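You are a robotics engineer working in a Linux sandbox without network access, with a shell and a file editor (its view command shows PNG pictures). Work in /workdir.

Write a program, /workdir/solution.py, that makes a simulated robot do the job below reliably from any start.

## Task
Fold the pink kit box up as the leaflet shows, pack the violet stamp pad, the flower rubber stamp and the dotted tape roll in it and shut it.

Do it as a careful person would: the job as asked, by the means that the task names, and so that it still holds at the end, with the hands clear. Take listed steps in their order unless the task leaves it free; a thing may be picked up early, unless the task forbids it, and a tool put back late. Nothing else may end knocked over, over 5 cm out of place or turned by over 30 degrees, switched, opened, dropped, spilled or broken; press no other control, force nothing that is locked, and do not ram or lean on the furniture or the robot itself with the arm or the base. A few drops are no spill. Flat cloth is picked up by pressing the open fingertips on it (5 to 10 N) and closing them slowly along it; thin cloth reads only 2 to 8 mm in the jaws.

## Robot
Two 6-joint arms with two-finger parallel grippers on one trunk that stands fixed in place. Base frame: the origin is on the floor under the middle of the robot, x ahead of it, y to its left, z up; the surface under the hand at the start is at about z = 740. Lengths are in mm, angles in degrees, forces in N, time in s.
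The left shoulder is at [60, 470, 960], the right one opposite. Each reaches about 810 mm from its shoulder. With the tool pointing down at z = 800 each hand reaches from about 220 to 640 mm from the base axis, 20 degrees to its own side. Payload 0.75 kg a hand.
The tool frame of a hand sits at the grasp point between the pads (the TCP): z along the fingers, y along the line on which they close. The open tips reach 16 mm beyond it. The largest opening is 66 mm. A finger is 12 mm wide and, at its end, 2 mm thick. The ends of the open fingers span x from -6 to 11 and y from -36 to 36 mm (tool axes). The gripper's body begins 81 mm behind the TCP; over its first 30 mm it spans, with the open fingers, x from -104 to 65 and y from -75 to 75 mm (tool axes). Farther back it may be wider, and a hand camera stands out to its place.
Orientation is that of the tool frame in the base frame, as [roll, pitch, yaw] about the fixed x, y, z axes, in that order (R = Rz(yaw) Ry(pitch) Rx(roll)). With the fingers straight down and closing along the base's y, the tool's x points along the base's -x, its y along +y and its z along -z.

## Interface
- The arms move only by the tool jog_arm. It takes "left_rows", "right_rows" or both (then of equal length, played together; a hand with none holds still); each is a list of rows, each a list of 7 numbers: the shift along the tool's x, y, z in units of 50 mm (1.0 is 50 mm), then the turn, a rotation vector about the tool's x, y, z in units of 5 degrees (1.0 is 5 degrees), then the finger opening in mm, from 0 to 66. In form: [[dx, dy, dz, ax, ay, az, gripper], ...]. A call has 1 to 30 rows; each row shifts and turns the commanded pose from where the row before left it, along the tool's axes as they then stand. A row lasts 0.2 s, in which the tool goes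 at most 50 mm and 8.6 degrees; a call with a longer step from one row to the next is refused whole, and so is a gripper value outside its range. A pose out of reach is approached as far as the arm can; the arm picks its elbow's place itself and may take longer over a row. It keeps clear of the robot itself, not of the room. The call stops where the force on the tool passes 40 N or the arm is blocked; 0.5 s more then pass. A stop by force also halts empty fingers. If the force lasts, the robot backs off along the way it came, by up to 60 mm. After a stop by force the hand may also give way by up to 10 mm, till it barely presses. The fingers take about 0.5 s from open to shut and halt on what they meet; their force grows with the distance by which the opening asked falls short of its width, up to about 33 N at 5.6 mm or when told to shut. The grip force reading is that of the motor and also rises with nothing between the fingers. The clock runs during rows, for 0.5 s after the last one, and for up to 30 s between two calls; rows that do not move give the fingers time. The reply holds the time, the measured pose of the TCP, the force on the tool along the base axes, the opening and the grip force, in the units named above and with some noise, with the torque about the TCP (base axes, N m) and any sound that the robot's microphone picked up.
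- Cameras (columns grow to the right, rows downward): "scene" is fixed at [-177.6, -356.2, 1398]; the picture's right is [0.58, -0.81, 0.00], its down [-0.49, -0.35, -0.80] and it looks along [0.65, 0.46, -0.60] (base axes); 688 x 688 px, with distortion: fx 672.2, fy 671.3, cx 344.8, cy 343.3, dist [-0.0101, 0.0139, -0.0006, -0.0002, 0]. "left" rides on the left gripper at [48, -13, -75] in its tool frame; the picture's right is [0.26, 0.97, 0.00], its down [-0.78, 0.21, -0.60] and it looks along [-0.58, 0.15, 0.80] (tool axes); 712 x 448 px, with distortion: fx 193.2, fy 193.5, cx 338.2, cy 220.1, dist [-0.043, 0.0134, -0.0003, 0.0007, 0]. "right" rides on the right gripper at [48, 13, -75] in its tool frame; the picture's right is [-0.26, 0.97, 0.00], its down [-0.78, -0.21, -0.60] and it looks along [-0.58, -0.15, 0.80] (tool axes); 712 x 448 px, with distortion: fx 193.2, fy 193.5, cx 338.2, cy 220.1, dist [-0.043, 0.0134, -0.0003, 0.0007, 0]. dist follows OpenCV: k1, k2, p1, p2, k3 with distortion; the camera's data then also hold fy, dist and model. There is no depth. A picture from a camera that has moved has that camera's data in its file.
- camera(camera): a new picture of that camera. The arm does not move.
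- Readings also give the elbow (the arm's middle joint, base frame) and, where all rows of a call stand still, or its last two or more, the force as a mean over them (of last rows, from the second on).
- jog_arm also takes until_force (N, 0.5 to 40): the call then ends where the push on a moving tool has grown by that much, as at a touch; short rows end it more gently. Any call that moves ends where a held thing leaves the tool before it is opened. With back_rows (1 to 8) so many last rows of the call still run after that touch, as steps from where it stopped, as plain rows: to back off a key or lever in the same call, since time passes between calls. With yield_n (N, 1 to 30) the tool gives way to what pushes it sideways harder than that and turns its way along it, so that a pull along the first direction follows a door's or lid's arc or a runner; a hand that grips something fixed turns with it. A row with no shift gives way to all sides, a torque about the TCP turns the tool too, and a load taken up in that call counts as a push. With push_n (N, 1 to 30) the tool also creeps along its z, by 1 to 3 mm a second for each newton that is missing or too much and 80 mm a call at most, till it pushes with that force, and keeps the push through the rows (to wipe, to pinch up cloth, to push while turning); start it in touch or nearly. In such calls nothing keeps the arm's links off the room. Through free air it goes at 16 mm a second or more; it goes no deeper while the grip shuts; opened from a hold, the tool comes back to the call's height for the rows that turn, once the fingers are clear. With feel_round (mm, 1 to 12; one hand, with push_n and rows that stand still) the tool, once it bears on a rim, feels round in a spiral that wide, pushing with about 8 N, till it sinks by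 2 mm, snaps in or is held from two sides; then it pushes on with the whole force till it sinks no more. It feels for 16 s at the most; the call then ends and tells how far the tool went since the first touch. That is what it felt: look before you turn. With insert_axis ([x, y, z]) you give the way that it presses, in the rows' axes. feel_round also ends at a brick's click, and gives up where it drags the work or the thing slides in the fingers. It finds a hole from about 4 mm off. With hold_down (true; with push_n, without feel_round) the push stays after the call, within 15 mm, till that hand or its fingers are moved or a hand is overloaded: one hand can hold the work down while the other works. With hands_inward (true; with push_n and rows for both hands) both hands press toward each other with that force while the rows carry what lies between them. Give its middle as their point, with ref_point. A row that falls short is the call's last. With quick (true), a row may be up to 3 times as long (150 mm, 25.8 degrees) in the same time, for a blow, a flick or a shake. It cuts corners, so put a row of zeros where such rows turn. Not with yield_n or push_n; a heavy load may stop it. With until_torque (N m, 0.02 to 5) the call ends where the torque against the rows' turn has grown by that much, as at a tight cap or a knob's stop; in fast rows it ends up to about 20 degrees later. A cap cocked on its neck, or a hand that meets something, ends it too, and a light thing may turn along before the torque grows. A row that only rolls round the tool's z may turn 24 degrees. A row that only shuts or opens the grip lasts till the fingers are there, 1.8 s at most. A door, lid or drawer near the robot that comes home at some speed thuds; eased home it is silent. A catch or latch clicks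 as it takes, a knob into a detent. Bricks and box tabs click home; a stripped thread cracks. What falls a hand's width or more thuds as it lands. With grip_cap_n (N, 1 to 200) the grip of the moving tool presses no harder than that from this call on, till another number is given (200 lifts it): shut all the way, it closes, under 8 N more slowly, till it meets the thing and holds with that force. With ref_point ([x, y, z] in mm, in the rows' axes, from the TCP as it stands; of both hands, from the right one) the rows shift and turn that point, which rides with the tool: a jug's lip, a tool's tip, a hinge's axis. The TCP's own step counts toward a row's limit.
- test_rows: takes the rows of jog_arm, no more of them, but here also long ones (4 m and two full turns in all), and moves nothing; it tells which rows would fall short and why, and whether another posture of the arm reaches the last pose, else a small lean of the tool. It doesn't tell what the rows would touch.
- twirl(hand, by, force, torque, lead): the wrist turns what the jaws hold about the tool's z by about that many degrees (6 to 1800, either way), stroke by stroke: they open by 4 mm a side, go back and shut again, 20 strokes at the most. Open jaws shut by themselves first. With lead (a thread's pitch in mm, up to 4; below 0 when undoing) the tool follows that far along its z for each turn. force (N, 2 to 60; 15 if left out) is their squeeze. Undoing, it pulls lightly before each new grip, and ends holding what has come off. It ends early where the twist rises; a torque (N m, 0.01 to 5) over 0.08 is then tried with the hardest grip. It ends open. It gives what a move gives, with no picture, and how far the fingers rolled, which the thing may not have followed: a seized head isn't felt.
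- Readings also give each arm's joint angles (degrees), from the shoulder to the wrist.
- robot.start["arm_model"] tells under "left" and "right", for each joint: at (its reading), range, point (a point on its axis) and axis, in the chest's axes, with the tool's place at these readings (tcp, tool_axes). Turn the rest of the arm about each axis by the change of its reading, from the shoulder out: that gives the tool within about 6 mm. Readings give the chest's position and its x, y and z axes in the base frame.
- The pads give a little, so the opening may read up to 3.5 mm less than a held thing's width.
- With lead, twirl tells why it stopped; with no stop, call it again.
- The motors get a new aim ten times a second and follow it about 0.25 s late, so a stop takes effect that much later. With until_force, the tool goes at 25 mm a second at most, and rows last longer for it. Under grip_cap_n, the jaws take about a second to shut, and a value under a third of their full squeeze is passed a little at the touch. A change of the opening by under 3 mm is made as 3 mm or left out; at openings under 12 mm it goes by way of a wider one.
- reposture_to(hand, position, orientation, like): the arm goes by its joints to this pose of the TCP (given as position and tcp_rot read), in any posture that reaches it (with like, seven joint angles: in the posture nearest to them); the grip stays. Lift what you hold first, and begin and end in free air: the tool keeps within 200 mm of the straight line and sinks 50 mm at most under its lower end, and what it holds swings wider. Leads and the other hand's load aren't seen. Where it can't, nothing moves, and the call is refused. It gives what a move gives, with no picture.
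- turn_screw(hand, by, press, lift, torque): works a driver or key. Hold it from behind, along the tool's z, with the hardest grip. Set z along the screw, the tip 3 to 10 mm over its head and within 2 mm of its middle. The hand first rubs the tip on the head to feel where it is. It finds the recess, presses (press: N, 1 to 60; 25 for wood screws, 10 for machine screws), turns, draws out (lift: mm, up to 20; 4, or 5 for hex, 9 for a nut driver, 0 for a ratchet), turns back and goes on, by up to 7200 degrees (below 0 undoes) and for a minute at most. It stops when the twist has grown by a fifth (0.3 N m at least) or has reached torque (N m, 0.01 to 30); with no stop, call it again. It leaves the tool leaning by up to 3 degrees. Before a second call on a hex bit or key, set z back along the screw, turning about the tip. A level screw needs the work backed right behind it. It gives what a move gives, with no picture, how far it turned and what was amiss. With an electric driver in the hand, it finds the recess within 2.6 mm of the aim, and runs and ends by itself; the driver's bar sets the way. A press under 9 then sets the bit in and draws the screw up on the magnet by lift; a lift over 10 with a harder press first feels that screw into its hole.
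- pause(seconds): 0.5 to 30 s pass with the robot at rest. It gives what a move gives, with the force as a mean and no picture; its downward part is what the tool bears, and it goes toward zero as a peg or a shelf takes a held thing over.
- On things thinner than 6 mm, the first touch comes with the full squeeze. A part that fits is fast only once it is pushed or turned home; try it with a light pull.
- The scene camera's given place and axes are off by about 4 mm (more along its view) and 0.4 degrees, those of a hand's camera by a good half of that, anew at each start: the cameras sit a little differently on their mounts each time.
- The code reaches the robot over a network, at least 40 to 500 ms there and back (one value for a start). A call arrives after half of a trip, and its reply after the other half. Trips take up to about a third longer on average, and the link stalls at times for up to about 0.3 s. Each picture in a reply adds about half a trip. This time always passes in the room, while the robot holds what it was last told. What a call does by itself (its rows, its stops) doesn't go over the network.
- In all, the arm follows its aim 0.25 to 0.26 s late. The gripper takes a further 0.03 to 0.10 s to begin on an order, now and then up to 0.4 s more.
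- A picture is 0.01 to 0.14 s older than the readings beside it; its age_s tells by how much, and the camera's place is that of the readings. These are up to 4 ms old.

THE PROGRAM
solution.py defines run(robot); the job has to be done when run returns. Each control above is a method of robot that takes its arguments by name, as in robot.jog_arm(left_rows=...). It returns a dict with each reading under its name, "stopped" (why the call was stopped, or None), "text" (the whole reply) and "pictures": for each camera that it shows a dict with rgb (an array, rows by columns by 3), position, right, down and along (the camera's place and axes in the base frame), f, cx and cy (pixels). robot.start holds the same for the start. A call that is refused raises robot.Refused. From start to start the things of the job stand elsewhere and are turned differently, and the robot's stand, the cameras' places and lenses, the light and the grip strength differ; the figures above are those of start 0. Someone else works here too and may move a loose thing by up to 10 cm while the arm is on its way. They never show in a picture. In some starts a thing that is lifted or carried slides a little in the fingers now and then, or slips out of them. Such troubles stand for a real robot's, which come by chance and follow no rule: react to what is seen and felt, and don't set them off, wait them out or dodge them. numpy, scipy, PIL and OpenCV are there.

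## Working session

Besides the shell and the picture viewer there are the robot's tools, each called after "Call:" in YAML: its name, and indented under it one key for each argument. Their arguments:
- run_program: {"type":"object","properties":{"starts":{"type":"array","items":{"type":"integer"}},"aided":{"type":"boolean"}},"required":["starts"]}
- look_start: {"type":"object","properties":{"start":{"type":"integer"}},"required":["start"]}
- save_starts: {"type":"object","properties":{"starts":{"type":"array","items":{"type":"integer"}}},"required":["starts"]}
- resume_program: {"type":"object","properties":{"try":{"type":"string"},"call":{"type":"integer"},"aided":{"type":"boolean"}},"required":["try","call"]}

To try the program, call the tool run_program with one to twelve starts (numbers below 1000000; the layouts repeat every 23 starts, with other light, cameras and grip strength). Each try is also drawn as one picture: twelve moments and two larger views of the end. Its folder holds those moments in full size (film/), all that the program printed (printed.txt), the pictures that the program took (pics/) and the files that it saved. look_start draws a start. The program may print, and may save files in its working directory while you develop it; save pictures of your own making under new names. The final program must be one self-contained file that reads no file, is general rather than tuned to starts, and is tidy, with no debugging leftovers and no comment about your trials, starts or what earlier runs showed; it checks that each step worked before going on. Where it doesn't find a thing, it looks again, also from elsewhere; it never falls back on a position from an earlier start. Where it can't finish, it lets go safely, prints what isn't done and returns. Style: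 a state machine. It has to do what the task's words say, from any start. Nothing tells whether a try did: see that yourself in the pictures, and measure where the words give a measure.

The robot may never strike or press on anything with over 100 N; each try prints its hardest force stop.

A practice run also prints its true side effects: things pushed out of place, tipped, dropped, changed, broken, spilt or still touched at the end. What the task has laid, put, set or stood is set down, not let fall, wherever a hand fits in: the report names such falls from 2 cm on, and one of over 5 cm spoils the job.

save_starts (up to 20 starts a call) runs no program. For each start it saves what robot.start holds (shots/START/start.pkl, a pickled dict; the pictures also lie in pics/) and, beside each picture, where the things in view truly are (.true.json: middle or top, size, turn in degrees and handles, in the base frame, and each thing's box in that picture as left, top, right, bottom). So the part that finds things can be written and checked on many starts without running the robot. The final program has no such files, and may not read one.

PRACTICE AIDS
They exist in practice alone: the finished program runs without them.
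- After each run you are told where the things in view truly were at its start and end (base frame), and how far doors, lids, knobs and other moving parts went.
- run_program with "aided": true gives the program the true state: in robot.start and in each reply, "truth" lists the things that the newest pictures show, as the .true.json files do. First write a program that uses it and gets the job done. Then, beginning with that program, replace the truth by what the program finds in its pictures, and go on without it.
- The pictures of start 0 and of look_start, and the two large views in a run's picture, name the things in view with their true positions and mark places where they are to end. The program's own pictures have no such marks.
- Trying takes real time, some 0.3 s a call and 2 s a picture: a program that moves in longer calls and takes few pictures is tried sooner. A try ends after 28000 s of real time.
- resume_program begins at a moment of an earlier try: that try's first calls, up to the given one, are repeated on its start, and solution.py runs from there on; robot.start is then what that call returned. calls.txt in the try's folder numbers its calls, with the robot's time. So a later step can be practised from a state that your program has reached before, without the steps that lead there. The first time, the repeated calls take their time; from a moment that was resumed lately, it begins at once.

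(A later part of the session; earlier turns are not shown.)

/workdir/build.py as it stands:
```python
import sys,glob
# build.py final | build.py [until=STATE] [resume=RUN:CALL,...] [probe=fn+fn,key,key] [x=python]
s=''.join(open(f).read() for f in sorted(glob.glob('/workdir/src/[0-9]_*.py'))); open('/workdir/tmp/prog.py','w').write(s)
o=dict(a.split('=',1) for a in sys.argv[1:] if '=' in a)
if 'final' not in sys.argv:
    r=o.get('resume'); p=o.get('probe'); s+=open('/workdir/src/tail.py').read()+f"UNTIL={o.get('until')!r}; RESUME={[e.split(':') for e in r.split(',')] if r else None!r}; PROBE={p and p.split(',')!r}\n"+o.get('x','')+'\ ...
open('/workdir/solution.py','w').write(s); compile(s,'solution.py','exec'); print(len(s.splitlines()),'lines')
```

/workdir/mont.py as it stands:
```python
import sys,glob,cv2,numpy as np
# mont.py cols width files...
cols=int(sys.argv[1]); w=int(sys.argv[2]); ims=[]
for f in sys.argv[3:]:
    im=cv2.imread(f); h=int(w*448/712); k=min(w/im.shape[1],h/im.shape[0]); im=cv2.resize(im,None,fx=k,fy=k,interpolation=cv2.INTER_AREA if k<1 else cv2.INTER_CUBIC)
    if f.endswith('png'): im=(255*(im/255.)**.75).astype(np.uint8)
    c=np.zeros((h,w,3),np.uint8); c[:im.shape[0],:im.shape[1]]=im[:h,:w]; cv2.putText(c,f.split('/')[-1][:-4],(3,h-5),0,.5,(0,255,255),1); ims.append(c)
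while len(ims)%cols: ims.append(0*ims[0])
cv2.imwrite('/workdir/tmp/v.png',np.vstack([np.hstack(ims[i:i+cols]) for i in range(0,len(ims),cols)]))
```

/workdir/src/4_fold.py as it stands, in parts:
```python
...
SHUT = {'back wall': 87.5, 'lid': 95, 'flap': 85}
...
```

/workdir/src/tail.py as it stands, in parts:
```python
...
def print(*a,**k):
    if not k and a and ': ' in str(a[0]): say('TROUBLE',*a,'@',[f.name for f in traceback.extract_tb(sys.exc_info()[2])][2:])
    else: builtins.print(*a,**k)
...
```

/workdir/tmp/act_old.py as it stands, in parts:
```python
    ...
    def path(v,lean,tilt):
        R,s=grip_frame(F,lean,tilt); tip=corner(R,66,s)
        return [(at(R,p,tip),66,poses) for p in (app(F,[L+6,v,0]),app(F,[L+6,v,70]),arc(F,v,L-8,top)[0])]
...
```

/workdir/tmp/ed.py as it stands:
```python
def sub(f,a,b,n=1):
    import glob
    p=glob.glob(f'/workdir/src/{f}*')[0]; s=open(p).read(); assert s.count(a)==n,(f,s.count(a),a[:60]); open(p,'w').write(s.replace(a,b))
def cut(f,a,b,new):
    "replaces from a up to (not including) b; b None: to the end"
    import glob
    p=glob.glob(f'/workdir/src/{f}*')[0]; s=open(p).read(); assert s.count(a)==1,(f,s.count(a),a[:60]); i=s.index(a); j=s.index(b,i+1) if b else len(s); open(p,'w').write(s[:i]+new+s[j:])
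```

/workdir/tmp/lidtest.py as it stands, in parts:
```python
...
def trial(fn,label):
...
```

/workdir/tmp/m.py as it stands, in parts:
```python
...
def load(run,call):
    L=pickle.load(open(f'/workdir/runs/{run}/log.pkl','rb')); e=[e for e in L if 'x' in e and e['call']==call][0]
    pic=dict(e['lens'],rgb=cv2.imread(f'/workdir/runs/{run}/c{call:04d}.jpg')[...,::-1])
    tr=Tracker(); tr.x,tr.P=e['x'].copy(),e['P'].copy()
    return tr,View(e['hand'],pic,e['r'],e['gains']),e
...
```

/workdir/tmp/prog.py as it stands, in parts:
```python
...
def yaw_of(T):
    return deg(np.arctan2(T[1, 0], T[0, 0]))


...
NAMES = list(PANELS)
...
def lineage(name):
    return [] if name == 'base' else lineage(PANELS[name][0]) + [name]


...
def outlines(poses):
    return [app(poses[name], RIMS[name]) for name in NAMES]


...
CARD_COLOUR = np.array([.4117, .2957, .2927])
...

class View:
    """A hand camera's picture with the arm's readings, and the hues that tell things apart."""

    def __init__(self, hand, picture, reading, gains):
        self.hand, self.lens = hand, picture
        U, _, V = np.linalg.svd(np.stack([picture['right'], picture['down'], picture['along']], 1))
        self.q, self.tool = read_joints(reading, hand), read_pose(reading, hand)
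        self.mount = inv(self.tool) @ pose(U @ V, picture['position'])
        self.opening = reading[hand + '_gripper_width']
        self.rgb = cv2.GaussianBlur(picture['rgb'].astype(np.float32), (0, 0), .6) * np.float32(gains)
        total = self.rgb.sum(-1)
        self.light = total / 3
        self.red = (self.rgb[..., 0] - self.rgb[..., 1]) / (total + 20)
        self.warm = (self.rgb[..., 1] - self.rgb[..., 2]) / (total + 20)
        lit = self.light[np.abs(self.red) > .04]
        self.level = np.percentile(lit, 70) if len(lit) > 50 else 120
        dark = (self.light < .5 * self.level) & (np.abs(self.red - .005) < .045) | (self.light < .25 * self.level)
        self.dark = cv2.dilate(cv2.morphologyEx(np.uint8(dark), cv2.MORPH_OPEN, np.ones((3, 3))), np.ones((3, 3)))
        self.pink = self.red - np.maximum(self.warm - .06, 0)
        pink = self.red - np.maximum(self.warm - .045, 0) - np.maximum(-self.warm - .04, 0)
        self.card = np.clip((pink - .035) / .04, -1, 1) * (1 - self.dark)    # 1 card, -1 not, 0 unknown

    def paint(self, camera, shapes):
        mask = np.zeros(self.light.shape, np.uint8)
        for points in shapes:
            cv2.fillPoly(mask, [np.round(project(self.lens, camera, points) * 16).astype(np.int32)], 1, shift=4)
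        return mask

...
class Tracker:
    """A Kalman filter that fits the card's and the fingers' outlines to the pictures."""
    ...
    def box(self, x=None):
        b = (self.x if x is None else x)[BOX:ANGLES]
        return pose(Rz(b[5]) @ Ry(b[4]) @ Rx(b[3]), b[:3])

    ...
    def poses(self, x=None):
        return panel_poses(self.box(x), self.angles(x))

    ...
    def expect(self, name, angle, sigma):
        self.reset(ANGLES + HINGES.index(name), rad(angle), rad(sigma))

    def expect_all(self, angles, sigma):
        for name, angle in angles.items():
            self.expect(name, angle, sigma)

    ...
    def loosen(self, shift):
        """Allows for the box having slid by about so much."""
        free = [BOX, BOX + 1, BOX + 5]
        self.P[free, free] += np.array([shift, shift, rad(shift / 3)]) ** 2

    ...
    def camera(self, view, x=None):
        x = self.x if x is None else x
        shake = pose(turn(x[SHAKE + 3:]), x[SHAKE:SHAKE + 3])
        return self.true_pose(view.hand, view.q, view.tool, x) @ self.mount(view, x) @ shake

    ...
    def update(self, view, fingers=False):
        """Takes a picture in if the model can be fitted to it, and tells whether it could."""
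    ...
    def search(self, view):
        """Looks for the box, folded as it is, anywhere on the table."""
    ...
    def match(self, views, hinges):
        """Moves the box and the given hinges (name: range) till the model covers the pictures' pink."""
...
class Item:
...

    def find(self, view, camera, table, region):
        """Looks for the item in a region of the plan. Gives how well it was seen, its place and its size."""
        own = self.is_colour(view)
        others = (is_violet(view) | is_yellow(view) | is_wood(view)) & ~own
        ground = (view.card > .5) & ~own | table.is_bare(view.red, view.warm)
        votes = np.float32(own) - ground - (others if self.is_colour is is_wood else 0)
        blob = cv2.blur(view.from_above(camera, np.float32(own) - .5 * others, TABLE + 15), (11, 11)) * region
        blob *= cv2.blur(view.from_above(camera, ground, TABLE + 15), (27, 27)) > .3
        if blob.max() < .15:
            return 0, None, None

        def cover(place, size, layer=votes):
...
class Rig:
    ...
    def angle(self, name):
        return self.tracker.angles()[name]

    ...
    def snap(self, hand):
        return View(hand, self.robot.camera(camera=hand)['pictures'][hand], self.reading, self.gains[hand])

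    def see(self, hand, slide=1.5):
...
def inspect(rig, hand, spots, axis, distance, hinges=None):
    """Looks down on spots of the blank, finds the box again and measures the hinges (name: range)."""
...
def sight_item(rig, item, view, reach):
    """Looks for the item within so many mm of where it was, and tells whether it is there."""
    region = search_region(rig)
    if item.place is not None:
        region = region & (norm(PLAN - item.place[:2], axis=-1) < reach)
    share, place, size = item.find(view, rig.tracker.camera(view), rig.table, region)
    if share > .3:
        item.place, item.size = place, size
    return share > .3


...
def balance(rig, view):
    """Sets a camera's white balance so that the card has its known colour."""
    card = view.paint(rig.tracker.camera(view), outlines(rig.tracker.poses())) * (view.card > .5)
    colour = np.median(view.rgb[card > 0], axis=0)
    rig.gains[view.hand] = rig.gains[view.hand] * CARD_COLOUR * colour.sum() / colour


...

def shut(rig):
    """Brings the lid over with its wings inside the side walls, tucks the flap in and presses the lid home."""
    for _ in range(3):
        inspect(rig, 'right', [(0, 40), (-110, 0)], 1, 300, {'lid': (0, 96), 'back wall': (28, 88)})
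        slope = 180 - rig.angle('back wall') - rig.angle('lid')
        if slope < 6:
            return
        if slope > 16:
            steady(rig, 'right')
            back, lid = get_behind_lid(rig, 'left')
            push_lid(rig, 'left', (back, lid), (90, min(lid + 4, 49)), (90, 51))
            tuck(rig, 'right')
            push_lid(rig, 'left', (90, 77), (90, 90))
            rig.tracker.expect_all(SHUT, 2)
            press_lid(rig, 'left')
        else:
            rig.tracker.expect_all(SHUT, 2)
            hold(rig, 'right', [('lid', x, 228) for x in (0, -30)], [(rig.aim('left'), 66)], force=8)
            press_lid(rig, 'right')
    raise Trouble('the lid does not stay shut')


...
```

```bash
cd /workdir/tmp; cat > lt2.py <<'E'
from lidtest import *
def mk2(prior,rl,rb):
    def f(tr,V):
        tr.expect_all({**SHUT,'lid':prior},2); tr.match(V,{'lid': rl, 'back wall': rb})
        for v in V: tr.update(v)
    return f
print(len(cases))
trial(mk2(95,(0,90),(30,90)),'95 old'); trial(mk2(90,(0,90),(30,90)),'90 old')
E
timeout 500 python3 lt2.py; grep -n "item?\|TROUBLE\|moved" ../runs/060_start53/dev.txt
```

```text
40
95 old bias 4.4 sd 2.4 2/-3 2/-2 3/-1 3/0 0/-3 1/-2 0/-3 5/-3 5/-2 7/1 7/5 1/-2 5/-1 1/-2 2/-2 2/-0 -1/-3 6/-3 4/-3 0/-3 4/-3 2/-2 3/-3 7/-2 4/-3 4/-3 -0/-2 4/-3 2/-2 4/-3 4/-2 7/-3 -1/-3 1/-3 -2/-3 -2/-2 -2/-2 -2/-2 0/-2 2/-3 fit 0.86
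90 old bias 4.4 sd 2.4 2/-3 2/-2 3/-1 3/0 0/-3 1/-2 0/-3 5/-3 5/-2 7/1 7/5 1/-2 5/-1 1/-2 2/-2 2/-0 -1/-3 6/-3 4/-3 0/-3 4/-3 2/-2 3/-3 7/-2 4/-3 4/-3 -0/-2 4/-3 2/-2 4/-3 4/-2 7/-3 -1/-3 1/-3 -2/-3 -2/-2 -2/-2 -2/-2 0/-2 2/-3 fit 0.86
4:59  moved rubber stamp None [ 512. -332.]
5:75  moved tape roll None [ 596. -352.]
68:689  item? rubber stamp 0.26 [ 518. -338.  140.] 19 ([524.0, -334.0, 749.0], -135.0, 0)
69:698 TROUBLE pack the items: the stamp pad is not in the fingers @ ['pack', 'g', 'move_item']
72:708  item? stamp pad 0.28 [ 500. -229.  163.] 17 ([508.0, -225.0, 748.0], 164.0, 0)
73:710  item? stamp pad 0.45 [494. 170.  93.] 46 ([508.0, -225.0, 748.0], 164.0, 0)
74:710 TROUBLE pack the items: there is no way to carry the stamp pad @ ['pack', 'g', 'move_item', 'plan_carry', 'choose', 'choose']
77:721  item? stamp pad 0.45 [496. 165.  91.] 46 ([508.0, -225.0, 748.0], 164.0, 0)
78:721 TROUBLE pack the items: there is no way to carry the stamp pad @ ['pack', 'g', 'move_item', 'plan_carry', 'choose', 'choose']
81:742  moved stamp pad None [395. -85.]
83:762  moved rubber stamp None [341. -81.]
85:783  moved tape roll None [448. -88.]
87:787  item? tape roll 0.37 [452. -91.   0.] 18 ([457.0, -89.0, 752.0], -99.0, 0)
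```

```bash
cd /workdir; R=runs/060_start53; python3 mont.py 2 712 $R/c0708.jpg $R/c0710.jpg; python3 - <<'E'
import pickle,glob,numpy as np
sh=[]
for r in sorted(glob.glob('/workdir/runs/059*')+glob.glob('/workdir/runs/060*')):
    try: L=pickle.load(open(r+'/log.pkl','rb'))
    except: continue
    for e in L:
        if 'item' in e:
            s,p,z=e['out']; t=e['truth']
            d=np.linalg.norm(p[:2]-t['centre'][:2]) if t and p is not None else -1
            sh.append((e['item'],s,d,r[-11:],e['call'],z))
for n in 'stamp pad','rubber stamp','tape roll':
    g=np.array([s for i,s,d,*_ in sh if i==n and 0<=d<20]); b=[(round(s,2),r,c,z[2]) for i,s,d,r,c,z in sh if i==n and s>.1 and not 0<=d<20]
    print(n,len(g),np.percentile(g,[0,1,3,10,25,50,90]).round(2),b)
E
```

```text
stamp pad 258 [0.08 0.12 0.24 0.51 0.55 0.57 0.62] [(0.26, '059_start18', 361, 17), (0.45, '060_start53', 710, 46), (0.45, '060_start53', 721, 46)]
rubber stamp 226 [0.12 0.19 0.28 0.45 0.63 0.68 0.77] []
tape roll 206 [0.19 0.21 0.25 0.38 0.45 0.5  0.64] []
```

View /workdir/tmp/v.png

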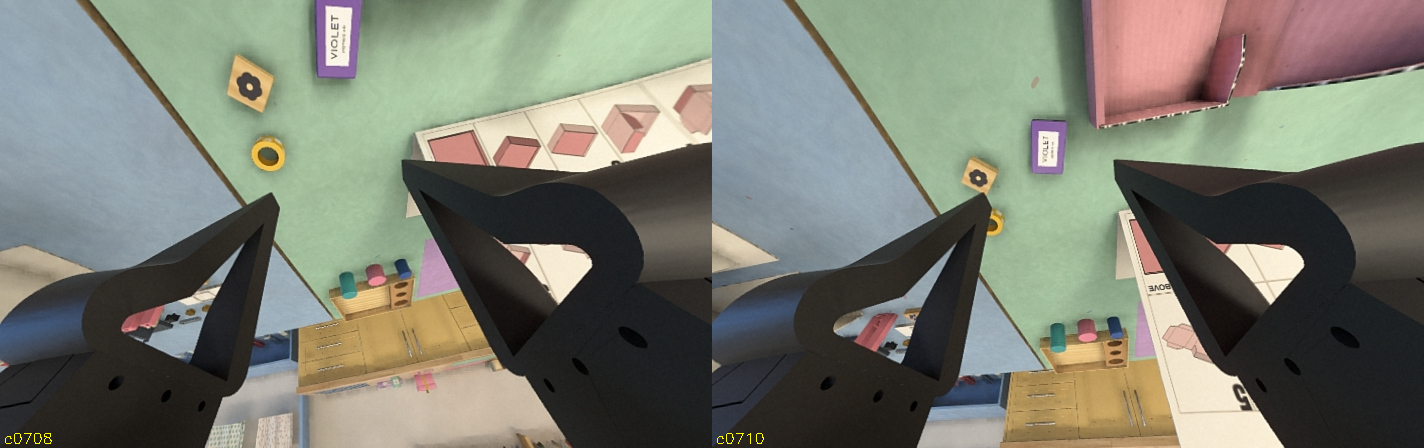

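```bash
cd /workdir; cat src/1_geometry.py; cat tmp/ed.py
```

```text
"""Folds the pink kit box, packs the stamp pad, the stamp and the tape roll in it and shuts it.

A hinged model of the card is tracked with the hand cameras, together with the errors of the arms'
joints. Card springs back, so each panel is bent past its place and then measured. The job is a state
machine (STATES, at the end): a state checks its own result, and after trouble the hands let go, the
box is found again and the state is tried anew. Lengths are in mm, forces in N, angles in degrees
(joints and the tracker's state in radians).
"""
import re
from collections import Counter
from itertools import product

import cv2
import numpy as np
from numpy import degrees as deg, radians as rad
from numpy.linalg import norm
from scipy.ndimage import distance_transform_edt, map_coordinates
from scipy.spatial.transform import Rotation


class Trouble(Exception):
    """A step has not worked."""


# ---------------------------------------------------------------- poses and arms

HANDS = ('left', 'right')
OTHER = {'left': 'right', 'right': 'left'}
ZERO = np.zeros(3)
DOWN = np.array([0, 0, -1.])
TABLE = 740.
TIP = 16.9                          # from the TCP to the fingertips
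PAD = np.array([2.5, 0, TIP])       # the middle of the shut fingertips
UPPER_ARM, FOREARM, WRIST = np.array([59.55, 300.]), 300., 199.7
TOOL_AXES = np.array([[0, 0, 1.], [0, 1, 0], [-1, 0, 0]])


def turn(vector):
    return cv2.Rodrigues(np.asarray(vector, float))[0]


def turn_of(R):
    return Rotation.from_matrix(R).as_rotvec()


def Rx(a):
    return turn([a, 0, 0])


def Ry(a):
    return turn([0, a, 0])


def Rz(a):
    return turn([0, 0, a])


def unit(v):
    return np.asarray(v, float) / (norm(v) + 1e-12)


def pose(R=np.eye(3), p=ZERO):
    T = np.eye(4)
    T[:3, :3], T[:3, 3] = R, p
    return T


def flat_pose(x, y, yaw, z):
    return pose(Rz(rad(yaw)), [x, y, z])


def yaw_of(T):
    return deg(np.arctan2(T[1, 0], T[0, 0]))


def inv(T):
    return pose(T[:3, :3].T, -T[:3, :3].T @ T[:3, 3])


def app(T, points):
    return np.asarray(points, float) @ T[:3, :3].T + T[:3, 3]


def up(T, height):
    return pose(p=[0, 0, height]) @ T


def at(R, place, point):
    """The pose with axes R that has the given point of the tool at the place."""
    return pose(R, np.asarray(place, float) - R @ np.asarray(point, float))


def between(A, B, t):
    return pose(A[:3, :3] @ turn(t * turn_of(A[:3, :3].T @ B[:3, :3])), A[:3, 3] + t * (B[:3, 3] - A[:3, 3]))


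def fingers_down(closing):
    y = unit([closing[0], closing[1], 0])
    return np.stack([np.cross(y, DOWN), y, DOWN], 1)


def pointing(bearing, tilt, roll=0):
    """Tool axes with the fingers tilted from straight down toward the bearing."""
    return Rz(rad(bearing)) @ Ry(rad(90 - tilt)) @ Rx(rad(roll)) @ TOOL_AXES


def lowest_tip(R, opening, side=0):
    """The lowest point of the fingertips, or of the one on the given side, in tool axes."""
    def lowest(values, axis):
        return values.mean() if abs(R[2, axis]) < .02 else values[np.argmin(values * R[2, axis])]
    ys = np.array([side] if side else [-1, 1]) * opening / 2
    return np.array([lowest(np.array([-6., 11]), 0), lowest(ys, 1), TIP])


def shoulder(hand):
    return np.array([60., 470. if hand == 'left' else -470., 960.])


def bearing(hand, place):
    return deg(np.arctan2(place[1] - shoulder(hand)[1], place[0] - shoulder(hand)[0]))


def chain(hand, q):
    """The tool's pose, and a point and the axis of each joint."""
    s = -1 if hand == 'left' else 1
    start, R0 = shoulder(hand), Rz(s * q[0])
    R1 = R0 @ Ry(q[1])
    elbow, R2 = start + R1 @ [UPPER_ARM[0], 0, UPPER_ARM[1]], R1 @ Ry(q[2] - np.pi / 2)
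    wrist, R3 = elbow + R2[:, 0] * FOREARM, R2 @ Rx(s * q[3])
    R4 = R3 @ Ry(q[4])
    T = pose(R4 @ Rx(s * q[5]) @ TOOL_AXES, wrist + R4[:, 0] * WRIST)
    axes = [[0, 0, s], R0[:, 1], R0[:, 1], s * R2[:, 0], R3[:, 1], s * R4[:, 0]]
    return T, np.array([start, start, elbow, wrist, wrist, wrist]), np.array(axes)


def fk(hand, q):
    return chain(hand, q)[0]


def ik(hand, T):
    """The joints for a pose, with the elbow up and the wrist bent down; None out of reach."""
    s = -1 if hand == 'left' else 1
    w = T[:3, 3] - T[:3, 2] * WRIST - shoulder(hand)
    out, upper = np.hypot(w[0], w[1]), norm(UPPER_ARM)
    cosine = (upper ** 2 + w @ w - FOREARM ** 2) / (2 * upper * norm(w))
    if abs(cosine) >= 1:
        return None
    rise = np.arctan2(w[2], out) + np.arccos(cosine)
    dip = np.arctan2(upper * np.sin(rise) - w[2], out - upper * np.cos(rise))
    yaw, lift = np.arctan2(w[1], w[0]), np.arctan2(UPPER_ARM[1], UPPER_ARM[0]) - rise
    M = (Rz(yaw) @ Ry(dip)).T @ T[:3, :3] @ TOOL_AXES.T
    return np.array([s * yaw, lift, dip - lift + np.pi / 2, s * np.arctan2(M[1, 0], -M[2, 0]),
                     np.arccos(np.clip(M[0, 0], -1, 1)), s * np.arctan2(M[0, 1], M[0, 2])])


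def read_pose(reading, hand):
    R = Rotation.from_euler('xyz', reading[hand + '_tcp_rot'], degrees=True).as_matrix()
    return pose(R, reading[hand + '_position'])


def read_joints(reading, hand):
    return rad(np.array(reading[hand + '_joint angles'])[[0, 1, 3, 4, 5, 6]])


# ---------------------------------------------------------------- the card

def mirrored(outline):
    return [(-x, y) for x, y in outline[::-1]]


HALF = 1.4                          # half the card's thickness
SIDE = [(91.5, -68.3), (141, -68.3), (141, 68.3), (91.5, 68.3)]
BACK_EAR = [(95, 68.3), (139, 68.3), (139, 105.5), (128.7, 125), (95, 125)]
FRONT_EAR = [(95, -68.3), (95, -128.8), (129, -128.8), (139, -108), (139, -68.3)]
WING = [(87, 127.3), (96, 129.3), (105.3, 135.6), (116, 148.7), (128, 172), (128, 231), (87, 247.5)]
TAB = [(33, -174.8), (35, -177.8), (66, -177.8), (68, -174.8), (86, -174.8), (88.5, -127.3)]
# name: parent, a point and the axis of the crease, outline; as they lie in the flat blank, front at -y
PANELS = {
    'base': (None, None, None, [(-91.5, -71.5), (91.5, -71.5), (91.5, 71.5), (-91.5, 71.5)]),
    'right side': ('base', (91.5, 0), (0, -1), SIDE),
    'left side': ('base', (-91.5, 0), (0, 1), mirrored(SIDE)),
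    'right back ear': ('right side', (0, 68.3), (1, 0), BACK_EAR),
    'left back ear': ('left side', (0, 68.3), (1, 0), mirrored(BACK_EAR)),
    'right front ear': ('right side', (0, -68.3), (-1, 0), FRONT_EAR),
    'left front ear': ('left side', (0, -68.3), (-1, 0), mirrored(FRONT_EAR)),
    'front wall': ('base', (0, -71.5), (-1, 0), [(-92, -120.7), (92, -120.7), (92, -71.5), (-92, -71.5)]),
    'wall top': ('front wall', (0, -120.7), (-1, 0),
                 [(-88.5, -127.3), (88.5, -127.3), (88.5, -120.7), (-88.5, -120.7)]),
    'inner wall': ('wall top', (0, -127.3), (-1, 0), mirrored(TAB) + TAB),
    'back wall': ('base', (0, 71.5), (1, 0), [(-92, 71.5), (92, 71.5), (92, 120.7), (-92, 120.7)]),
    'lid': ('back wall', (0, 120.7), (1, 0), [(-87.8, 120.7), (87.8, 120.7), (87.8, 254.1), (-87.8, 254.1)]),
    'right wing': ('lid', (87, 0), (0, -1), WING),
    'left wing': ('lid', (-87, 0), (0, 1), mirrored(WING)),
    'flap': ('lid', (0, 253.3), (1, 0), [(-82.4, 253.3), (82.4, 253.3), (70.4, 294.3), (-70.4, 294.3)]),
}
NAMES = list(PANELS)
HINGES = NAMES[1:]
DEPTH = {'right side': 49.5, 'left side': 49.5, 'right wing': 41, 'left wing': 41, 'flap': 41, 'wall top': 54.1}
KEEPS = .6                          # the share of a bend that a crease keeps
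WALL, LID = 49.2, 133.              # height of the front and back walls, length of the lid


def panel_poses(box, angles):
    poses = {'base': box}
    for name in HINGES:
        parent, point, axis, _ = PANELS[name]
        R, p = turn(np.array([*axis, 0.]) * rad(angles.get(name, 0))), np.array([*point, 0.])
        poses[name] = poses[parent] @ pose(R, p - R @ p)
    return poses


def crease(poses, name):
    """Axes on a crease: x toward the panel as it lies flat, y along the crease, z off its parent."""
    parent, point, axis, _ = PANELS[name]
    axis = np.array([*axis, 0.])
    return poses[parent] @ pose(np.stack([np.cross(-DOWN, axis), -axis, -DOWN], 1), [*point, 0])


def radial(angle):
    """In a crease's axes: the way along a panel that stands at the angle, and the way it folds."""
    c, s = np.cos(rad(angle)), np.sin(rad(angle))
    return np.array([c, 0, s]), np.array([-s, 0, c])


def lineage(name):
    return [] if name == 'base' else lineage(PANELS[name][0]) + [name]


def subdivided(outline, parts=5):
    a = np.array(outline, float)
    t = np.arange(parts)[None, :, None] / parts
    points = (a[:, None] * (1 - t) + np.roll(a, -1, 0)[:, None] * t).reshape(-1, 2)
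    return np.c_[points, np.zeros(len(points))]


RIMS = {name: subdivided(PANELS[name][3]) for name in NAMES}


def outlines(poses):
    return [app(poses[name], RIMS[name]) for name in NAMES]


def inside(outline, xy):
    a = np.array(outline, float)
    b, x, y = np.roll(a, -1, 0), xy[:, 0:1], xy[:, 1:2]
    with np.errstate(all='ignore'):
        left = x < a[:, 0] + (y - a[:, 1]) * (b[:, 0] - a[:, 0]) / (b[:, 1] - a[:, 1])
    return (((a[:, 1] > y) != (b[:, 1] > y)) & left).sum(1) % 2 == 1


def hidden(poses, eye, points):
    """Whether the rays from the eye through the points meet any panel."""
    met = np.zeros(len(points), bool)
    for name in NAMES:
        back = inv(poses[name])
        e, p = app(back, eye), app(back, points)
        t = e[2] / np.where(np.abs(e[2] - p[:, 2]) < 1e-9, 1e-9, e[2] - p[:, 2])
        met |= (t > 0) & inside(PANELS[name][3], (e + t[:, None] * (p - e))[:, :2])
    return met


def sub(f,a,b,n=1):
    import glob
    p=glob.glob(f'/workdir/src/{f}*')[0]; s=open(p).read(); assert s.count(a)==n,(f,s.count(a),a[:60]); open(p,'w').write(s.replace(a,b))
def cut(f,a,b,new):
    "replaces from a up to (not including) b; b None: to the end"
    import glob
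    p=glob.glob(f'/workdir/src/{f}*')[0]; s=open(p).read(); assert s.count(a)==1,(f,s.count(a),a[:60]); i=s.index(a); j=s.index(b,i+1) if b else len(s); open(p,'w').write(s[:i]+new+s[j:])
```

```bash
cd /workdir; cat src/4_fold.py
```

```text
# ---------------------------------------------------------------- folding

def across(F, lean, tilt, side):
    """Tool axes that close across a crease, leant out over the flat panel and tilted along the crease."""
    return F[:3, :3] @ Ry(rad(lean)) @ Rx(-rad(tilt)) @ fingers_down([side, 0])


def has_card(rig, hand):
    return 1.2 < rig.opening(hand) < 4.8


# changes from one try at prying to the next: less inset, shift along the crease, and the grip's force
PRY_WAYS = (0, 0, 9), (0, 6, 9), (3, -6, 10), (0, 0, 10), (3, 6, 11), (5, -6, 9)


def pry(rig, hand, attempt, name, inset, along, side, top=24):
    """Bends a flat panel off the table far enough for a fingertip to get under its edge: one fingertip
    presses just inside the crease, the other takes the edge gently, and the hand rocks inward."""
    less, shift, cap = PRY_WAYS[attempt % len(PRY_WAYS)]
    inset, along = inset - less * (inset > 10), along + shift
    depth, press = DEPTH[name], 24
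    opening = depth + inset + 4
    level = deg(2 * HALF / opening) + .2

    def rocked(lean, height, shut=True):
        a = rad(max(-lean, 0))
        span = inset * np.cos(a) + np.sqrt(depth ** 2 - (inset * np.sin(a)) ** 2) if shut else opening
        return across(F, lean, 0, side), app(F, [-inset, along, HALF + height]), PAD - [0, side * span / 2, 0]

    def rock(leans, forces, **options):
        rig.follow(hand, [(at(*rocked(a, height)), depth - 8, DOWN * f) for a, f in zip(leans, forces)], **options)

    def has_edge():
        return rig.reading[hand + '_gripper_force'] > 3.5 and rig.opening(hand) > depth - 3
    F = rig.tracker.crease(name)
    travel(rig, hand, at(*rocked(level, 14, False)), opening)
    rig.see(hand, 5)
    F = rig.tracker.crease(name)
    rig.go(hand, at(*rocked(level, 7, False)), free=True)
    rig.settle(hand)
    height, lean = touch(rig, hand, *rocked(level, 0, False), press), 0
    rock([level] * 7 + list(np.linspace(level, -.5, 16)), [press] * 23, grip_cap_n=cap)
    for leans in np.array_split(np.arange(-1.5, -top - .1, -1.4), 3):
        if has_edge():
            rock(leans, [press] * len(leans))
            lean = leans[-1]
    if has_edge():
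        rig.wait(6)
        rig.tracker.expect(name, 14, 4)
    rock(lean * np.linspace(1, .5, 5), press * np.array([.8, .6, .4, .3, .2]))
    rig.follow(hand, [(up(rig.aim(hand), z), opening, ZERO) for z in (1, 3, 6, 9, 14, 25, 36, 40)],
               grip_cap_n=FULL_GRIP)


def sweep(rig, hand, name, along, lean, tilt, side, top, spots):
    """One fingertip gets under the panel's edge and carries it over to the top angle, where it takes its set."""
    depth = DEPTH[name]

    def finger(x, z):
        R = across(F, lean, tilt, side)
        return at(R, app(F, [x, along, z]), lowest_tip(R, 66, side))

    def behind(angle, out=0):
        overlap = np.interp(angle, [min(first, 49), 50, 90], [np.clip(depth * np.sin(rad(first)) - 3, 1, 11), 11, 14])
        u, t = radial(angle)
        x, _, z = depth * u - HALF * t - overlap * radial(max(angle, 84.3 - lean))[0]
        return finger(x + out, z)

    def pushing(angle):
        u, t = radial(angle)
        push = 4 * t * min((angle - first + 10) / 35, 1) - 5 * u * np.clip((75 - angle) / 30, 0, 1)
        return behind(angle), 66, F[:3, :3] @ push

    def reached():
        x, _, z = app(inv(F) @ rig.now(hand), lowest_tip(across(F, lean, tilt, side), 66, side))
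        return deg(np.arctan2(z, x)) % 360
    F, first = rig.tracker.crease(name), rig.angle(name)
    hold(rig, OTHER[hand], spots, [(behind(a), 66) for a in np.linspace(first, top, 5)],
         panel_poses(rig.tracker.box(), {**rig.tracker.angles(), name: top}))
    x, _, z = depth * radial(first)[0]
    travel(rig, hand, finger(x + 13, z + 18), 66)
    rig.see(hand)
    F, first = rig.tracker.crease(name), max(rig.angle(name), 8)
    x, _, z = depth * radial(first)[0]
    rig.go(hand, finger(x + 13, max(z, 16)), finger(x + 13, max(z - 13, 3)), step=8, free=True)
    angle = top - 10
    rig.follow(hand, [(behind(first, out), 66, ZERO) for out in (9, 5, 2, 0)]
               + [pushing(a) for a in [*np.arange(first + 3, angle - 2, 4.), angle]])
    rig.tracker.expect(name, KEEPS * top, 6)
    rig.wait(3)
    while reached() < top - 1.5 and angle < top + 14:
        angle += np.clip(.7 * (top - reached()), 2, 6)
        rig.follow(hand, [pushing(angle)])
        rig.wait(2)
    rig.wait(30)
    rig.follow(hand, [(behind(a), 66, ZERO) for a in np.arange(top - 5, KEEPS * top - 25, -8.)])
    rig.go(hand, up(rig.aim(hand), 60), step=20)
    park(rig, hand)
    unhold(rig, OTHER[hand])
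    park(rig, OTHER[hand])


def twist_ear(rig, hand, name, side, top, spots):
    """Takes an ear of a standing side wall between the pads and turns it inward."""
    wall = PANELS[name][0]

    def grasp(angle, wall_angle=86):
        F = crease(panel_poses(rig.tracker.box(), {wall: wall_angle}), name)
        u, t = radial(angle)
        return at(fingers_down(F[:3, :3] @ t * side), app(F, 39 * u + [0, np.sign(F[2, 1]) * 126, 0]), PAD)
    hold(rig, OTHER[hand], spots, [(grasp(a), 3) for a in np.linspace(0, top, 7)])
    travel(rig, hand, up(grasp(rig.angle(name), rig.angle(wall)), 30), 24)
    rig.see(hand)
    first, leaning = rig.angle(name), rig.angle(wall)
    rig.go(hand, grasp(first, leaning), step=8, free=True)
    rig.jaws(hand, 0)
    if not has_card(rig, hand):
        raise Trouble(f'the fingers missed the {name}')
    rig.follow(hand, [(grasp(a, np.interp(a, [first, first + 30], [leaning, 86])), 0, ZERO)
                      for a in np.linspace(first, top, 27)[1:]])
    rig.tracker.expect(name, KEEPS * top - 3, 6)
    if not has_card(rig, hand):
        raise Trouble(f'the {name} slipped from the fingers')
    rig.wait(30)
    rig.follow(hand, [(grasp(a), 0, ZERO) for a in np.arange(top - 6, KEEPS * top - 3, -7.)])
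    rig.jaws(hand, 20, rows=2)
    rig.go(hand, up(rig.aim(hand), 40))
    park(rig, hand)
    unhold(rig, OTHER[hand])
    park(rig, OTHER[hand])


def clasp(rig, hand, path):
    """Holds the left side wall upright between the pads and presses the box on the table by it."""
    def grasp(y, tilt, side, out=0, height=0):
        F = rig.tracker.crease('left side')
        way = F[:3, 1] @ rig.tracker.box()[:3, 1]
        return at(across(F, 0, tilt * way, side), app(F, [out, y * way, 12 + height]), PAD)
    avoid = swept(rig, OTHER[hand], path)
    option = choose(product((20, 30), (-40, -30, -20, 20, 30, 40), (1, -1)),
                    lambda *o: rate(rig, hand, [(grasp(*o), 3, None), (grasp(*o, 0, 60), 30, None)], avoid),
                    lambda y, tilt, side: y / 200, 'hold the side wall')
    travel(rig, hand, grasp(*option, 5, 55), 34)
    rig.see(hand)
    rig.go(hand, grasp(*option, 5), step=10, free=True)
    rig.go(hand, grasp(*option, 1), grasp(*option), grasp(*option), grip=0, grip_cap_n=FULL_GRIP)
    if not has_card(rig, hand):
        raise Trouble('the fingers missed the side wall')
    rig.holder = hand
    rig.go(hand, rig.aim(hand), push=DOWN * 18)


# The roll of the front: rows since the line before; angles of the front wall, wall top and inner wall; how far
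# along the inner wall the fingertip is; the hand's lean and opening; the push across and along the inner wall.
ROLL = np.array([
    (0, 0, 12, 0, 39.3, 42, 0, 1, -4),
    (5, 17, 27, 9, 34.5, 42, 0, 1.6, -2),
    (3, 38, 25, 8, 34.5, 39, 0, 2, 0),
    (7, 82, 20, 5, 6.5, 26, 0, 3, 0),       # close to the crease, so that it is the wall top that gives
    (3, 90, 27, 5, 8.5, 23, 0, 4, 2),
    (6, 90, 55, 11, 17.5, 20, 0, 6, 4),
    (3, 90, 64, 13, 21, 19, 0, 6, 3),
    (4, 72, 40, 10, 19, 22, 0, 2, 0),       # easing off lets the ears spring back
    (4, 78, 40, 10, 34.5, 22, 46, 2, 0),
    (3, 89, 50, 12, 34.5, 20, 48, 3, 0),
    (4, 89, 68, 12, 34.5, 18, 48, 4, 0),
    (16, 89, 90, 15, 34.5, 15, 44, 4, -1),
    (7, 90, 90, 42, 34.5, 10, 35, 5, -1)])
LOCKED = {'front wall': 89.5, 'wall top': 82, 'inner wall': 97, 'left side': 89, 'right side': 89,
          'left front ear': 89.5, 'right front ear': 89.5}
SHUT = {'back wall': 87.5, 'lid': 95, 'flap': 85}


def roll_path(F, keys, side=-1):
    """The inner finger raises the front wall and curls the wall top and the inner wall over the ears,
    and the outer one backs the front wall."""
    path, rows = [], np.cumsum(keys[:, 0])
    for row in np.arange(rows[-1] + 1):
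        front, top, inner, reach, lean, opening, *push = [np.interp(row, rows, column) for column in keys.T[1:]]
        total = front + top + inner
        u, t = radial(total)
        p = WALL * radial(front)[0] + 6.6 * radial(front + top)[0] + 47.5 * u - HALF * t
        p -= (47.5 - reach) * radial(max(total, 114 - lean))[0]
        tip = PAD - [0, side * (opening / 2 + np.interp(total, [165, 190], [2.5, 0])), 0]
        push = (push[0] * t + push[1] * u) * [total < 195, 1, 1]
        path.append((at(across(F, lean, 0, side), app(F, p), tip), opening, F[:3, :3] @ push))
    return path


def reroll(front, top, inner):
    """The roll for a front that has sprung open again and stands at these angles."""
    rows = [(0, front - 4, top - 6, inner - 8, 34.5, 25, 52, 0, 0), (4, front, top, inner, 34.5, 25, 46, 1, 0),
            (5, 70, 44, max(inner - 6, 10), 34.5, 22, 46, 2, 0), (7, 89, 55, max(inner - 6, 12), 34.5, 19, 46, 3, 0)]
    for count, least, lean, push in (16, 15, 15, 4), (7, 42, 10, 5):
        bend = np.clip(inner - 6, least, 55)
        rows.append((count, 90, 90, bend, 34.5, lean, np.interp(bend, (15, 42, 55), (44, 35, 31)), push, -1))
    return np.array(rows)


def roll_front(rig, hand, keys):
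    """Rolls the front over the ears. Where the inner wall catches on a side wall, it is eased off so that the
    free side wall springs back, the held one is leant a little, and it is brought down again."""
    other, path = OTHER[hand], roll_path(rig.tracker.crease('front wall'), keys)
    clasp(rig, other, path[::6])
    out = pose(p=rig.tracker.crease('front wall')[:3, 0] * 12)
    travel(rig, hand, up(out @ path[0][0], 30), path[0][1])
    rig.see(hand)
    F, path = rig.tracker.crease('left side'), roll_path(rig.tracker.crease('front wall'), keys)
    rig.go(hand, out @ path[0][0], step=8, free=True)
    rig.tracker.expect_all({'front wall': 50, 'wall top': 43, 'inner wall': 50}, 5)
    rig.clicks, eased = 0, len(path) - 30
    row = len(path) - 7 if keys is ROLL else eased
    rig.follow(hand, path[:row], grip_cap_n=18)
    for lean in 2, -2, 2, -3, 0:
        while rig.miss(hand)[2] < 9 and row < len(path):
            rig.follow(hand, path[row:row + 7])
            row += 7
        if rig.miss(hand)[2] < 9:
            return
        rig.follow(hand, path[row - 2:eased:-2])
        rig.go(other, F @ pose(Ry(rad(lean))) @ inv(F) @ rig.aim(other), push=DOWN * 18)
        row = eased + 2
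    raise Trouble('the inner wall is blocked')


def lock_front(rig, hand, side=-1):
    """Pinches the inner wall against the front wall, frees the side wall, and strokes the inner wall down with
    a light grip so that its tabs find their slots."""
    other, F = OTHER[hand], rig.tracker.crease('front wall')
    R = across(F, 0, 0, side)

    def pinch(opening, height, grip, force=0):
        return at(R, app(F, [HALF, 0, height]), PAD + [0, side * opening / 2, 0]), grip, DOWN * force
    rig.follow(hand, [pinch(w, z, w) for w, z in ((34, 19), (33, 15), (31, 12), (28, 8), (25, 7))])
    for _ in range(7):              # the tabs scrape over the floor, a little farther at each squeeze
        opening = rig.opening(hand)
        rig.follow(hand, [pinch(opening + (10 - opening) * t, 7 + 6 * t, 0)
                          for t in np.clip(np.arange(-2, 13) / 10, 0, 1)], grip_cap_n=FULL_GRIP)
        rig.follow(hand, [pinch(10, z, 0, f) for z, f in ((12, 0), (11, 0), (10, 2), (9, 4), (9, 6), (9, 8), (9, 8))])
        if not 10.5 < rig.opening(hand) < 28:
            break
    if not 6 < rig.opening(hand) < 12:
        raise Trouble('the inner wall is not down')
    rig.go(other, rig.aim(other))
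    rig.jaws(other, 30, rows=2)
    rig.go(other, up(rig.aim(other), 55))
    rig.follow(hand, [pinch(10, 9, 0, f) for f in (8, 8, 11, 14, 17, 20, 22, 22, 22)], grip_cap_n=10)
    rig.go(hand, rig.now(hand))
    rig.jaws(hand, 66, rows=5)      # wide, or a front that springs open would hang in the fingers
    rig.go(hand, pinch(10, 9, 66)[0], pinch(10, 85, 66)[0])
    park(rig, other)


def click_tabs(rig, hand):
    """Presses on the wall top till the tabs click."""
    for along in 0, 45, -45:
        if rig.clicks < 2:
            F = rig.tracker.crease('front wall')
            contact = across(F, 0, 0, -1), app(F, [-3.5, along, WALL + 3]), PAD
            travel(rig, hand, up(at(*contact), 12), 0)
            touch(rig, hand, *contact, 20)
            unhold(rig, hand)


def on_lid(F, back, lid):
    """The row for a fingertip that bears on the outside of the lid, near its far edge, at these angles."""
    u, t = radial(back + lid)
    lean = np.interp(back + lid, [10, 45, 120, 180], [38, 50, 40, 35])
    overlap = np.interp(back + lid, [5, 15, 50, 110], [10, 22, 22, 28])
    R = F[:3, :3] @ Ry(rad(lean)) @ fingers_down([0, 1])
    p = WALL * radial(back)[0] + LID * u - HALF * t - overlap * radial(max(back + lid, 108 - lean))[0]
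    corner = max((-6, 11), key=lambda x: x * (F[:3, :3] @ t) @ R[:, 0])
    return at(R, app(F, p), [corner, 0, TIP]), 20, F[:3, :3] @ t * np.interp(back + lid, [20, 90, 180], [.5, 1.5, 2])


def lid_path(F, *stops):
    """The path that takes back wall and lid through the given pairs of angles."""
    stops = np.array(stops, float)
    lengths = np.r_[0, np.cumsum(np.abs(np.diff(stops, axis=0)).sum(1))]
    return [on_lid(F, np.interp(s, lengths, stops[:, 0]), np.interp(s, lengths, stops[:, 1]))
            for s in np.linspace(0, lengths[-1], int(lengths[-1] / 4) + 2)]


def get_behind_lid(rig, hand):
    """Brings the fingertip to the start of a lid path and gives the angles at which that begins."""
    F, first = rig.tracker.crease('back wall'), (rig.angle('back wall'), rig.angle('lid'))
    start = pose(p=F[:3, 0] * 30 if sum(first) < 110 else -DOWN * 15) @ on_lid(F, *first)[0]
    travel(rig, hand, up(start, 30), 20)
    rig.go(hand, start, free=True)
    return first


def push_lid(rig, hand, *stops):
    """Follows a lid path a few degrees at a time, and gives up if the lid is blocked."""
    path = lid_path(rig.tracker.crease('back wall'), *stops)
    for first in range(0, len(path), 5):
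        rig.follow(hand, path[first:first + 5])
        if rig.miss(hand)[2] > 7 and sum(stops[-1]) > 120:
            raise Trouble('the lid is blocked')


def lift_lid(rig, hand):
    """Takes the near wing lightly and lifts the lid by it, so that it stays off the table."""
    def grasp(angle, out=0):
        box, (u, t) = rig.tracker.box(), radial(angle)
        place = app(rig.tracker.crease('back wall'), 118 * u + (24 + out) * t) - 87 * box[:3, 0]
        return at(box[:3, :3] @ Rx(-rad(6)) @ fingers_down([1, 0]), place, PAD - [0, 0, 6])
    first = max(rig.angle('back wall'), 0)
    travel(rig, hand, grasp(first, 45), 24)
    rig.see(hand, 3)
    rig.go(hand, grasp(first), step=8, free=True)
    rig.jaws(hand, 0, rows=6, cap=9)
    if not has_card(rig, hand):
        raise Trouble('the fingers missed the wing')
    rig.follow(hand, [(grasp(a), 0, ZERO) for a in np.arange(first + 3, 51, 3.)])
    rig.tracker.expect('back wall', 16, 6)
    rig.wait(10)
    rig.follow(hand, [(grasp(a), 0, ZERO) for a in np.arange(46, 20, -4.)])
    rig.jaws(hand, 24, rows=2)
    rig.go(hand, grasp(22, 45), step=12)


def steady(rig, hand):
    """Presses on the wall top with the hand leant outward, out of the lid's way."""
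    def contact(height=0):
        F = rig.tracker.crease('front wall')
        R = across(F, 34, 0, -1)
        return R, app(F, [-6, 0, WALL + HALF + height]), PAD
    travel(rig, hand, at(*contact(20)), 0)
    rig.see(hand, 3)
    rig.go(hand, at(*contact(8)), free=True)
    rig.settle(hand)
    rig.holder = hand
    if abs(touch(rig, hand, *contact(), 10)) > 6:
        raise Trouble('the fingertips missed the wall top')


def tuck(rig, hand):
    """The fingertips bend the flap inward and go down with it while the other hand lowers it into the box."""
    other, F = OTHER[hand], rig.tracker.crease('back wall')
    R = across(rig.tracker.crease('front wall'), 45, 0, -1)

    def finger(out, height):
        return at(R, app(F, [-out, 0, WALL + height]), PAD)
    rig.go(hand, rig.aim(hand))
    rig.go(hand, finger(148, 14), finger(161, 42), step=8)
    push_lid(rig, other, (90, 51), (90, 64))
    rig.go(hand, finger(140, 36), finger(124, 29), step=4)
    tracks = {hand: [], other: []}
    for lid in np.arange(65, 78):
        T, grip, push = on_lid(F, 90, lid)
        out, height = np.interp(lid, (64, 70.5, 77), (124, 126, 131)), np.interp(lid, (64, 70.5, 77), (29, 15, 10))
        tracks[other].append((rig.joints(other, T), grip, push))
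        tracks[hand].append((rig.joints(hand, finger(out, height)), 0, ZERO))
    rig.play(tracks)
    rig.go(hand, finger(142, 16), finger(175, 45), step=8)


def press_lid(rig, hand):
    """Holds the lid down till its creases have taken their set, and lifts off slowly."""
    rig.go(hand, rig.aim(hand), push=DOWN * 8)
    rig.wait(30)
    rig.wait(20)
    rig.go(hand, rig.aim(hand))
    rig.go(hand, up(rig.aim(hand), 40), step=2)
    park(rig, hand)
```

```bash
cd /workdir/tmp; cat > e.py <<'E'
from ed import *
sub('2_','''class View:
''','''def unclipped(rgb):
    """Gives an overexposed picture back some of the red and green that its brightest parts have lost."""
    r, g, b = np.moveaxis(rgb, -1, 0)
    share = np.clip(((np.maximum(r, g) > 250).mean() - .1) / .15, 0, 1)
    more_r, more_g = [share * np.clip((own - 242) / 10, 0, 1) * np.maximum(
        np.minimum(3 * (own - other), ratio * other - own), 0) for own, other, ratio in ((r, g, 1.39), (g, r, 1.18))]
    return np.float32(np.dstack([r + more_r, g + more_g, b]))


def washed_out(picture):
    return (picture['rgb'].min(-1) > 250).mean()


class View:
''')
sub('2_',"self.rgb = cv2.GaussianBlur(picture['rgb'].astype(np.float32), (0, 0), .6) * np.float32(gains)","self.rgb = unclipped(cv2.GaussianBlur(picture['rgb'].astype(np.float32), (0, 0), .6)) * np.float32(gains)")
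sub('3_','''        return View(hand, self.robot.camera(camera=hand)['pictures'][hand], self.reading, self.gains[hand])
''','''        """A new picture. Exposure wavers, so where it is washed out, the best of several."""
        pictures = []
        while len(pictures) < 6 and all(washed_out(picture) > .08 for picture in pictures):
            pictures.append(self.robot.camera(camera=hand)['pictures'][hand])
        return View(hand, min(pictures, key=washed_out), self.reading, self.gains[hand])
''')
sub('6_','''    colour = np.median(view.rgb[card > 0], axis=0)
''','''    pixels = view.rgb[card > 0]
    colour = np.median(pixels[pixels[:, 1] <= max(np.percentile(pixels[:, 1], 20), 225)], axis=0)
''')
sub('2_','''    def find(self, view, camera, table, region):
        """Looks for the item in a region of the plan. Gives how well it was seen, its place and its size."""
        own = self.is_colour(view)
''','''    def find(self, view, camera, table, region, screens):
        """Looks for the item in a region of the plan, but not on the screens (outlines). Gives how well it
        was seen, its place and its size."""
        own = self.is_colour(view) & (view.paint(camera, screens) == 0)
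''')
sub('5_','''    share, place, size = item.find(view, rig.tracker.camera(view), rig.table, region)
''','''    shaded = [rim for name, rim in zip(NAMES, outlines(rig.tracker.poses()))
              if 'lid' in lineage(name) and rig.angle('back wall') > 20]
    share, place, size = item.find(view, rig.tracker.camera(view), rig.table, region, shaded)
''')
cut('6_','def shut(rig):','        if slope < 6:','''def lid_slope(rig):
    """Measures by how many degrees the lid stands open; when it is nearly shut, also from low at its sides."""
    inspect(rig, 'right', [(0, 40), (-110, 0)], 1, 300, {'lid': (0, 90), 'back wall': (30, 90)})
    if rig.angle('back wall') + rig.angle('lid') > 164:
        rig.tracker.expect('back wall', SHUT['back wall'], 1)
        inspect(rig, 'right', [(-160, 0), (150, 0)], 0, 180, {'lid': (72, 96)})
    return 180 - rig.angle('back wall') - rig.angle('lid')


def shut(rig):
    """Brings the lid over with its wings inside the side walls, tucks the flap in and presses the lid home."""
    for _ in range(3):
        slope = lid_slope(rig)
''')
E
python3 e.py; cd ..; python3 build.py; cat > tmp/ox.py <<'E'
import sys,pickle,numpy as np,cv2
sys.path.insert(0,'/workdir/tmp')
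from prog import *
run='/workdir/runs/060_start47'; L=[e for e in pickle.load(open(run+'/log.pkl','rb')) if 'x' in e]
ims=[]
for e in L:
    lens=dict(e['lens']); lens['rgb']=cv2.imread(f'{run}/c{e["call"]:04d}.jpg')[...,::-1]
    if e['call'] in(36,38): continue
    v=View(e['hand'],lens,e['r'],np.ones(3)); tr=Tracker()
    tr.search(v); tr.match([v],{}); tr.loosen(10); ok=tr.update(v,True)
    card=v.paint(tr.camera(v),outlines(tr.poses()))*(v.card>.5); p=v.rgb[card>0]
    c=np.median(p[p[:,1]<=max(np.percentile(p[:,1],20),225)],axis=0) if len(p) else np.ones(3)
    print(e['call'],round(washed_out(lens),2),round(v.fit,2),tr.box()[:2,3].round(),round(yaw_of(tr.box())),(CARD_COLOUR*c.sum()/c).round(2))
    if e['call'] in (4,10,26,42): ims.append(np.hstack([cv2.cvtColor(np.uint8(127+127*v.card),cv2.COLOR_GRAY2BGR),np.uint8(np.clip(v.rgb[...,::-1]*.7,0,255))]))
    if e['call']>50: break
print(e['truth'].get('pink kit box'))
cv2.imwrite('/workdir/tmp/v.png',cv2.resize(np.vstack(ims),None,fx=.7,fy=.7))
E
python3 tmp/ox.py
```

```text
2098 lines
4 0.17 0.07 [144. 114.] -80 [1.01 1.01 0.98]
6 0.2 0.1 [254. 181.] 25 [1.01 1.   0.99]
8 0.18 0.07 [102.  50.] -70 [1.01 1.01 0.98]
10 0.07 0.89 [416.  68.] -3 [1.01 1.01 0.97]
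12 0.15 0.08 [269. 234.] -113 [1.01 1.01 0.98]
15 0.33 0.08 [200. 159.] 139 [1.01 1.   0.99]
17 0.12 0.29 [406. 126.] 75 [1.01 1.01 0.98]
19 0.08 0.7 [412.  66.] -4 [1.01 1.01 0.98]
21 0.18 0.18 [142.  34.] -76 [1.01 1.01 0.98]
23 0.3 0.24 [760. -94.] 168 [1.01 1.   1.  ]
26 0.06 0.98 [411.  72.] -4 [1.01 1.01 0.97]
28 0.35 0.0 [324. 540.] 145 [1.24 0.89 0.88]
30 0.08 0.83 [416.  70.] -4 [1.01 1.01 0.97]
32 0.33 0.07 [218. 176.] 65 [1.01 1.01 0.97]
34 0.06 0.97 [416.  67.] -4 [1.01 1.01 0.97]
40 0.33 0.13 [157.  -8.] -32 [1.01 1.01 0.98]
42 0.08 0.97 [413.  71.] -3 [1.01 1.01 0.97]
44 0.07 0.97 [416.  69.] -4 [1.01 1.01 0.97]
46 0.2 0.14 [249. 108.] -113 [1.01 1.01 0.98]
48 0.28 0.03 [137. 129.] -55 [1.01 1.01 0.98]
51 0.05 0.99 [412.  72.] -4 [1.01 1.01 0.97]
{'name': 'pink kit box', 'centre': [417.0, 82.0, 741.0], 'size': [183.0, 143.0, 3.0], 'yaw': 1.0, 'tilt': 0, 'foot_top_z': [740.0, 743.0]}
```

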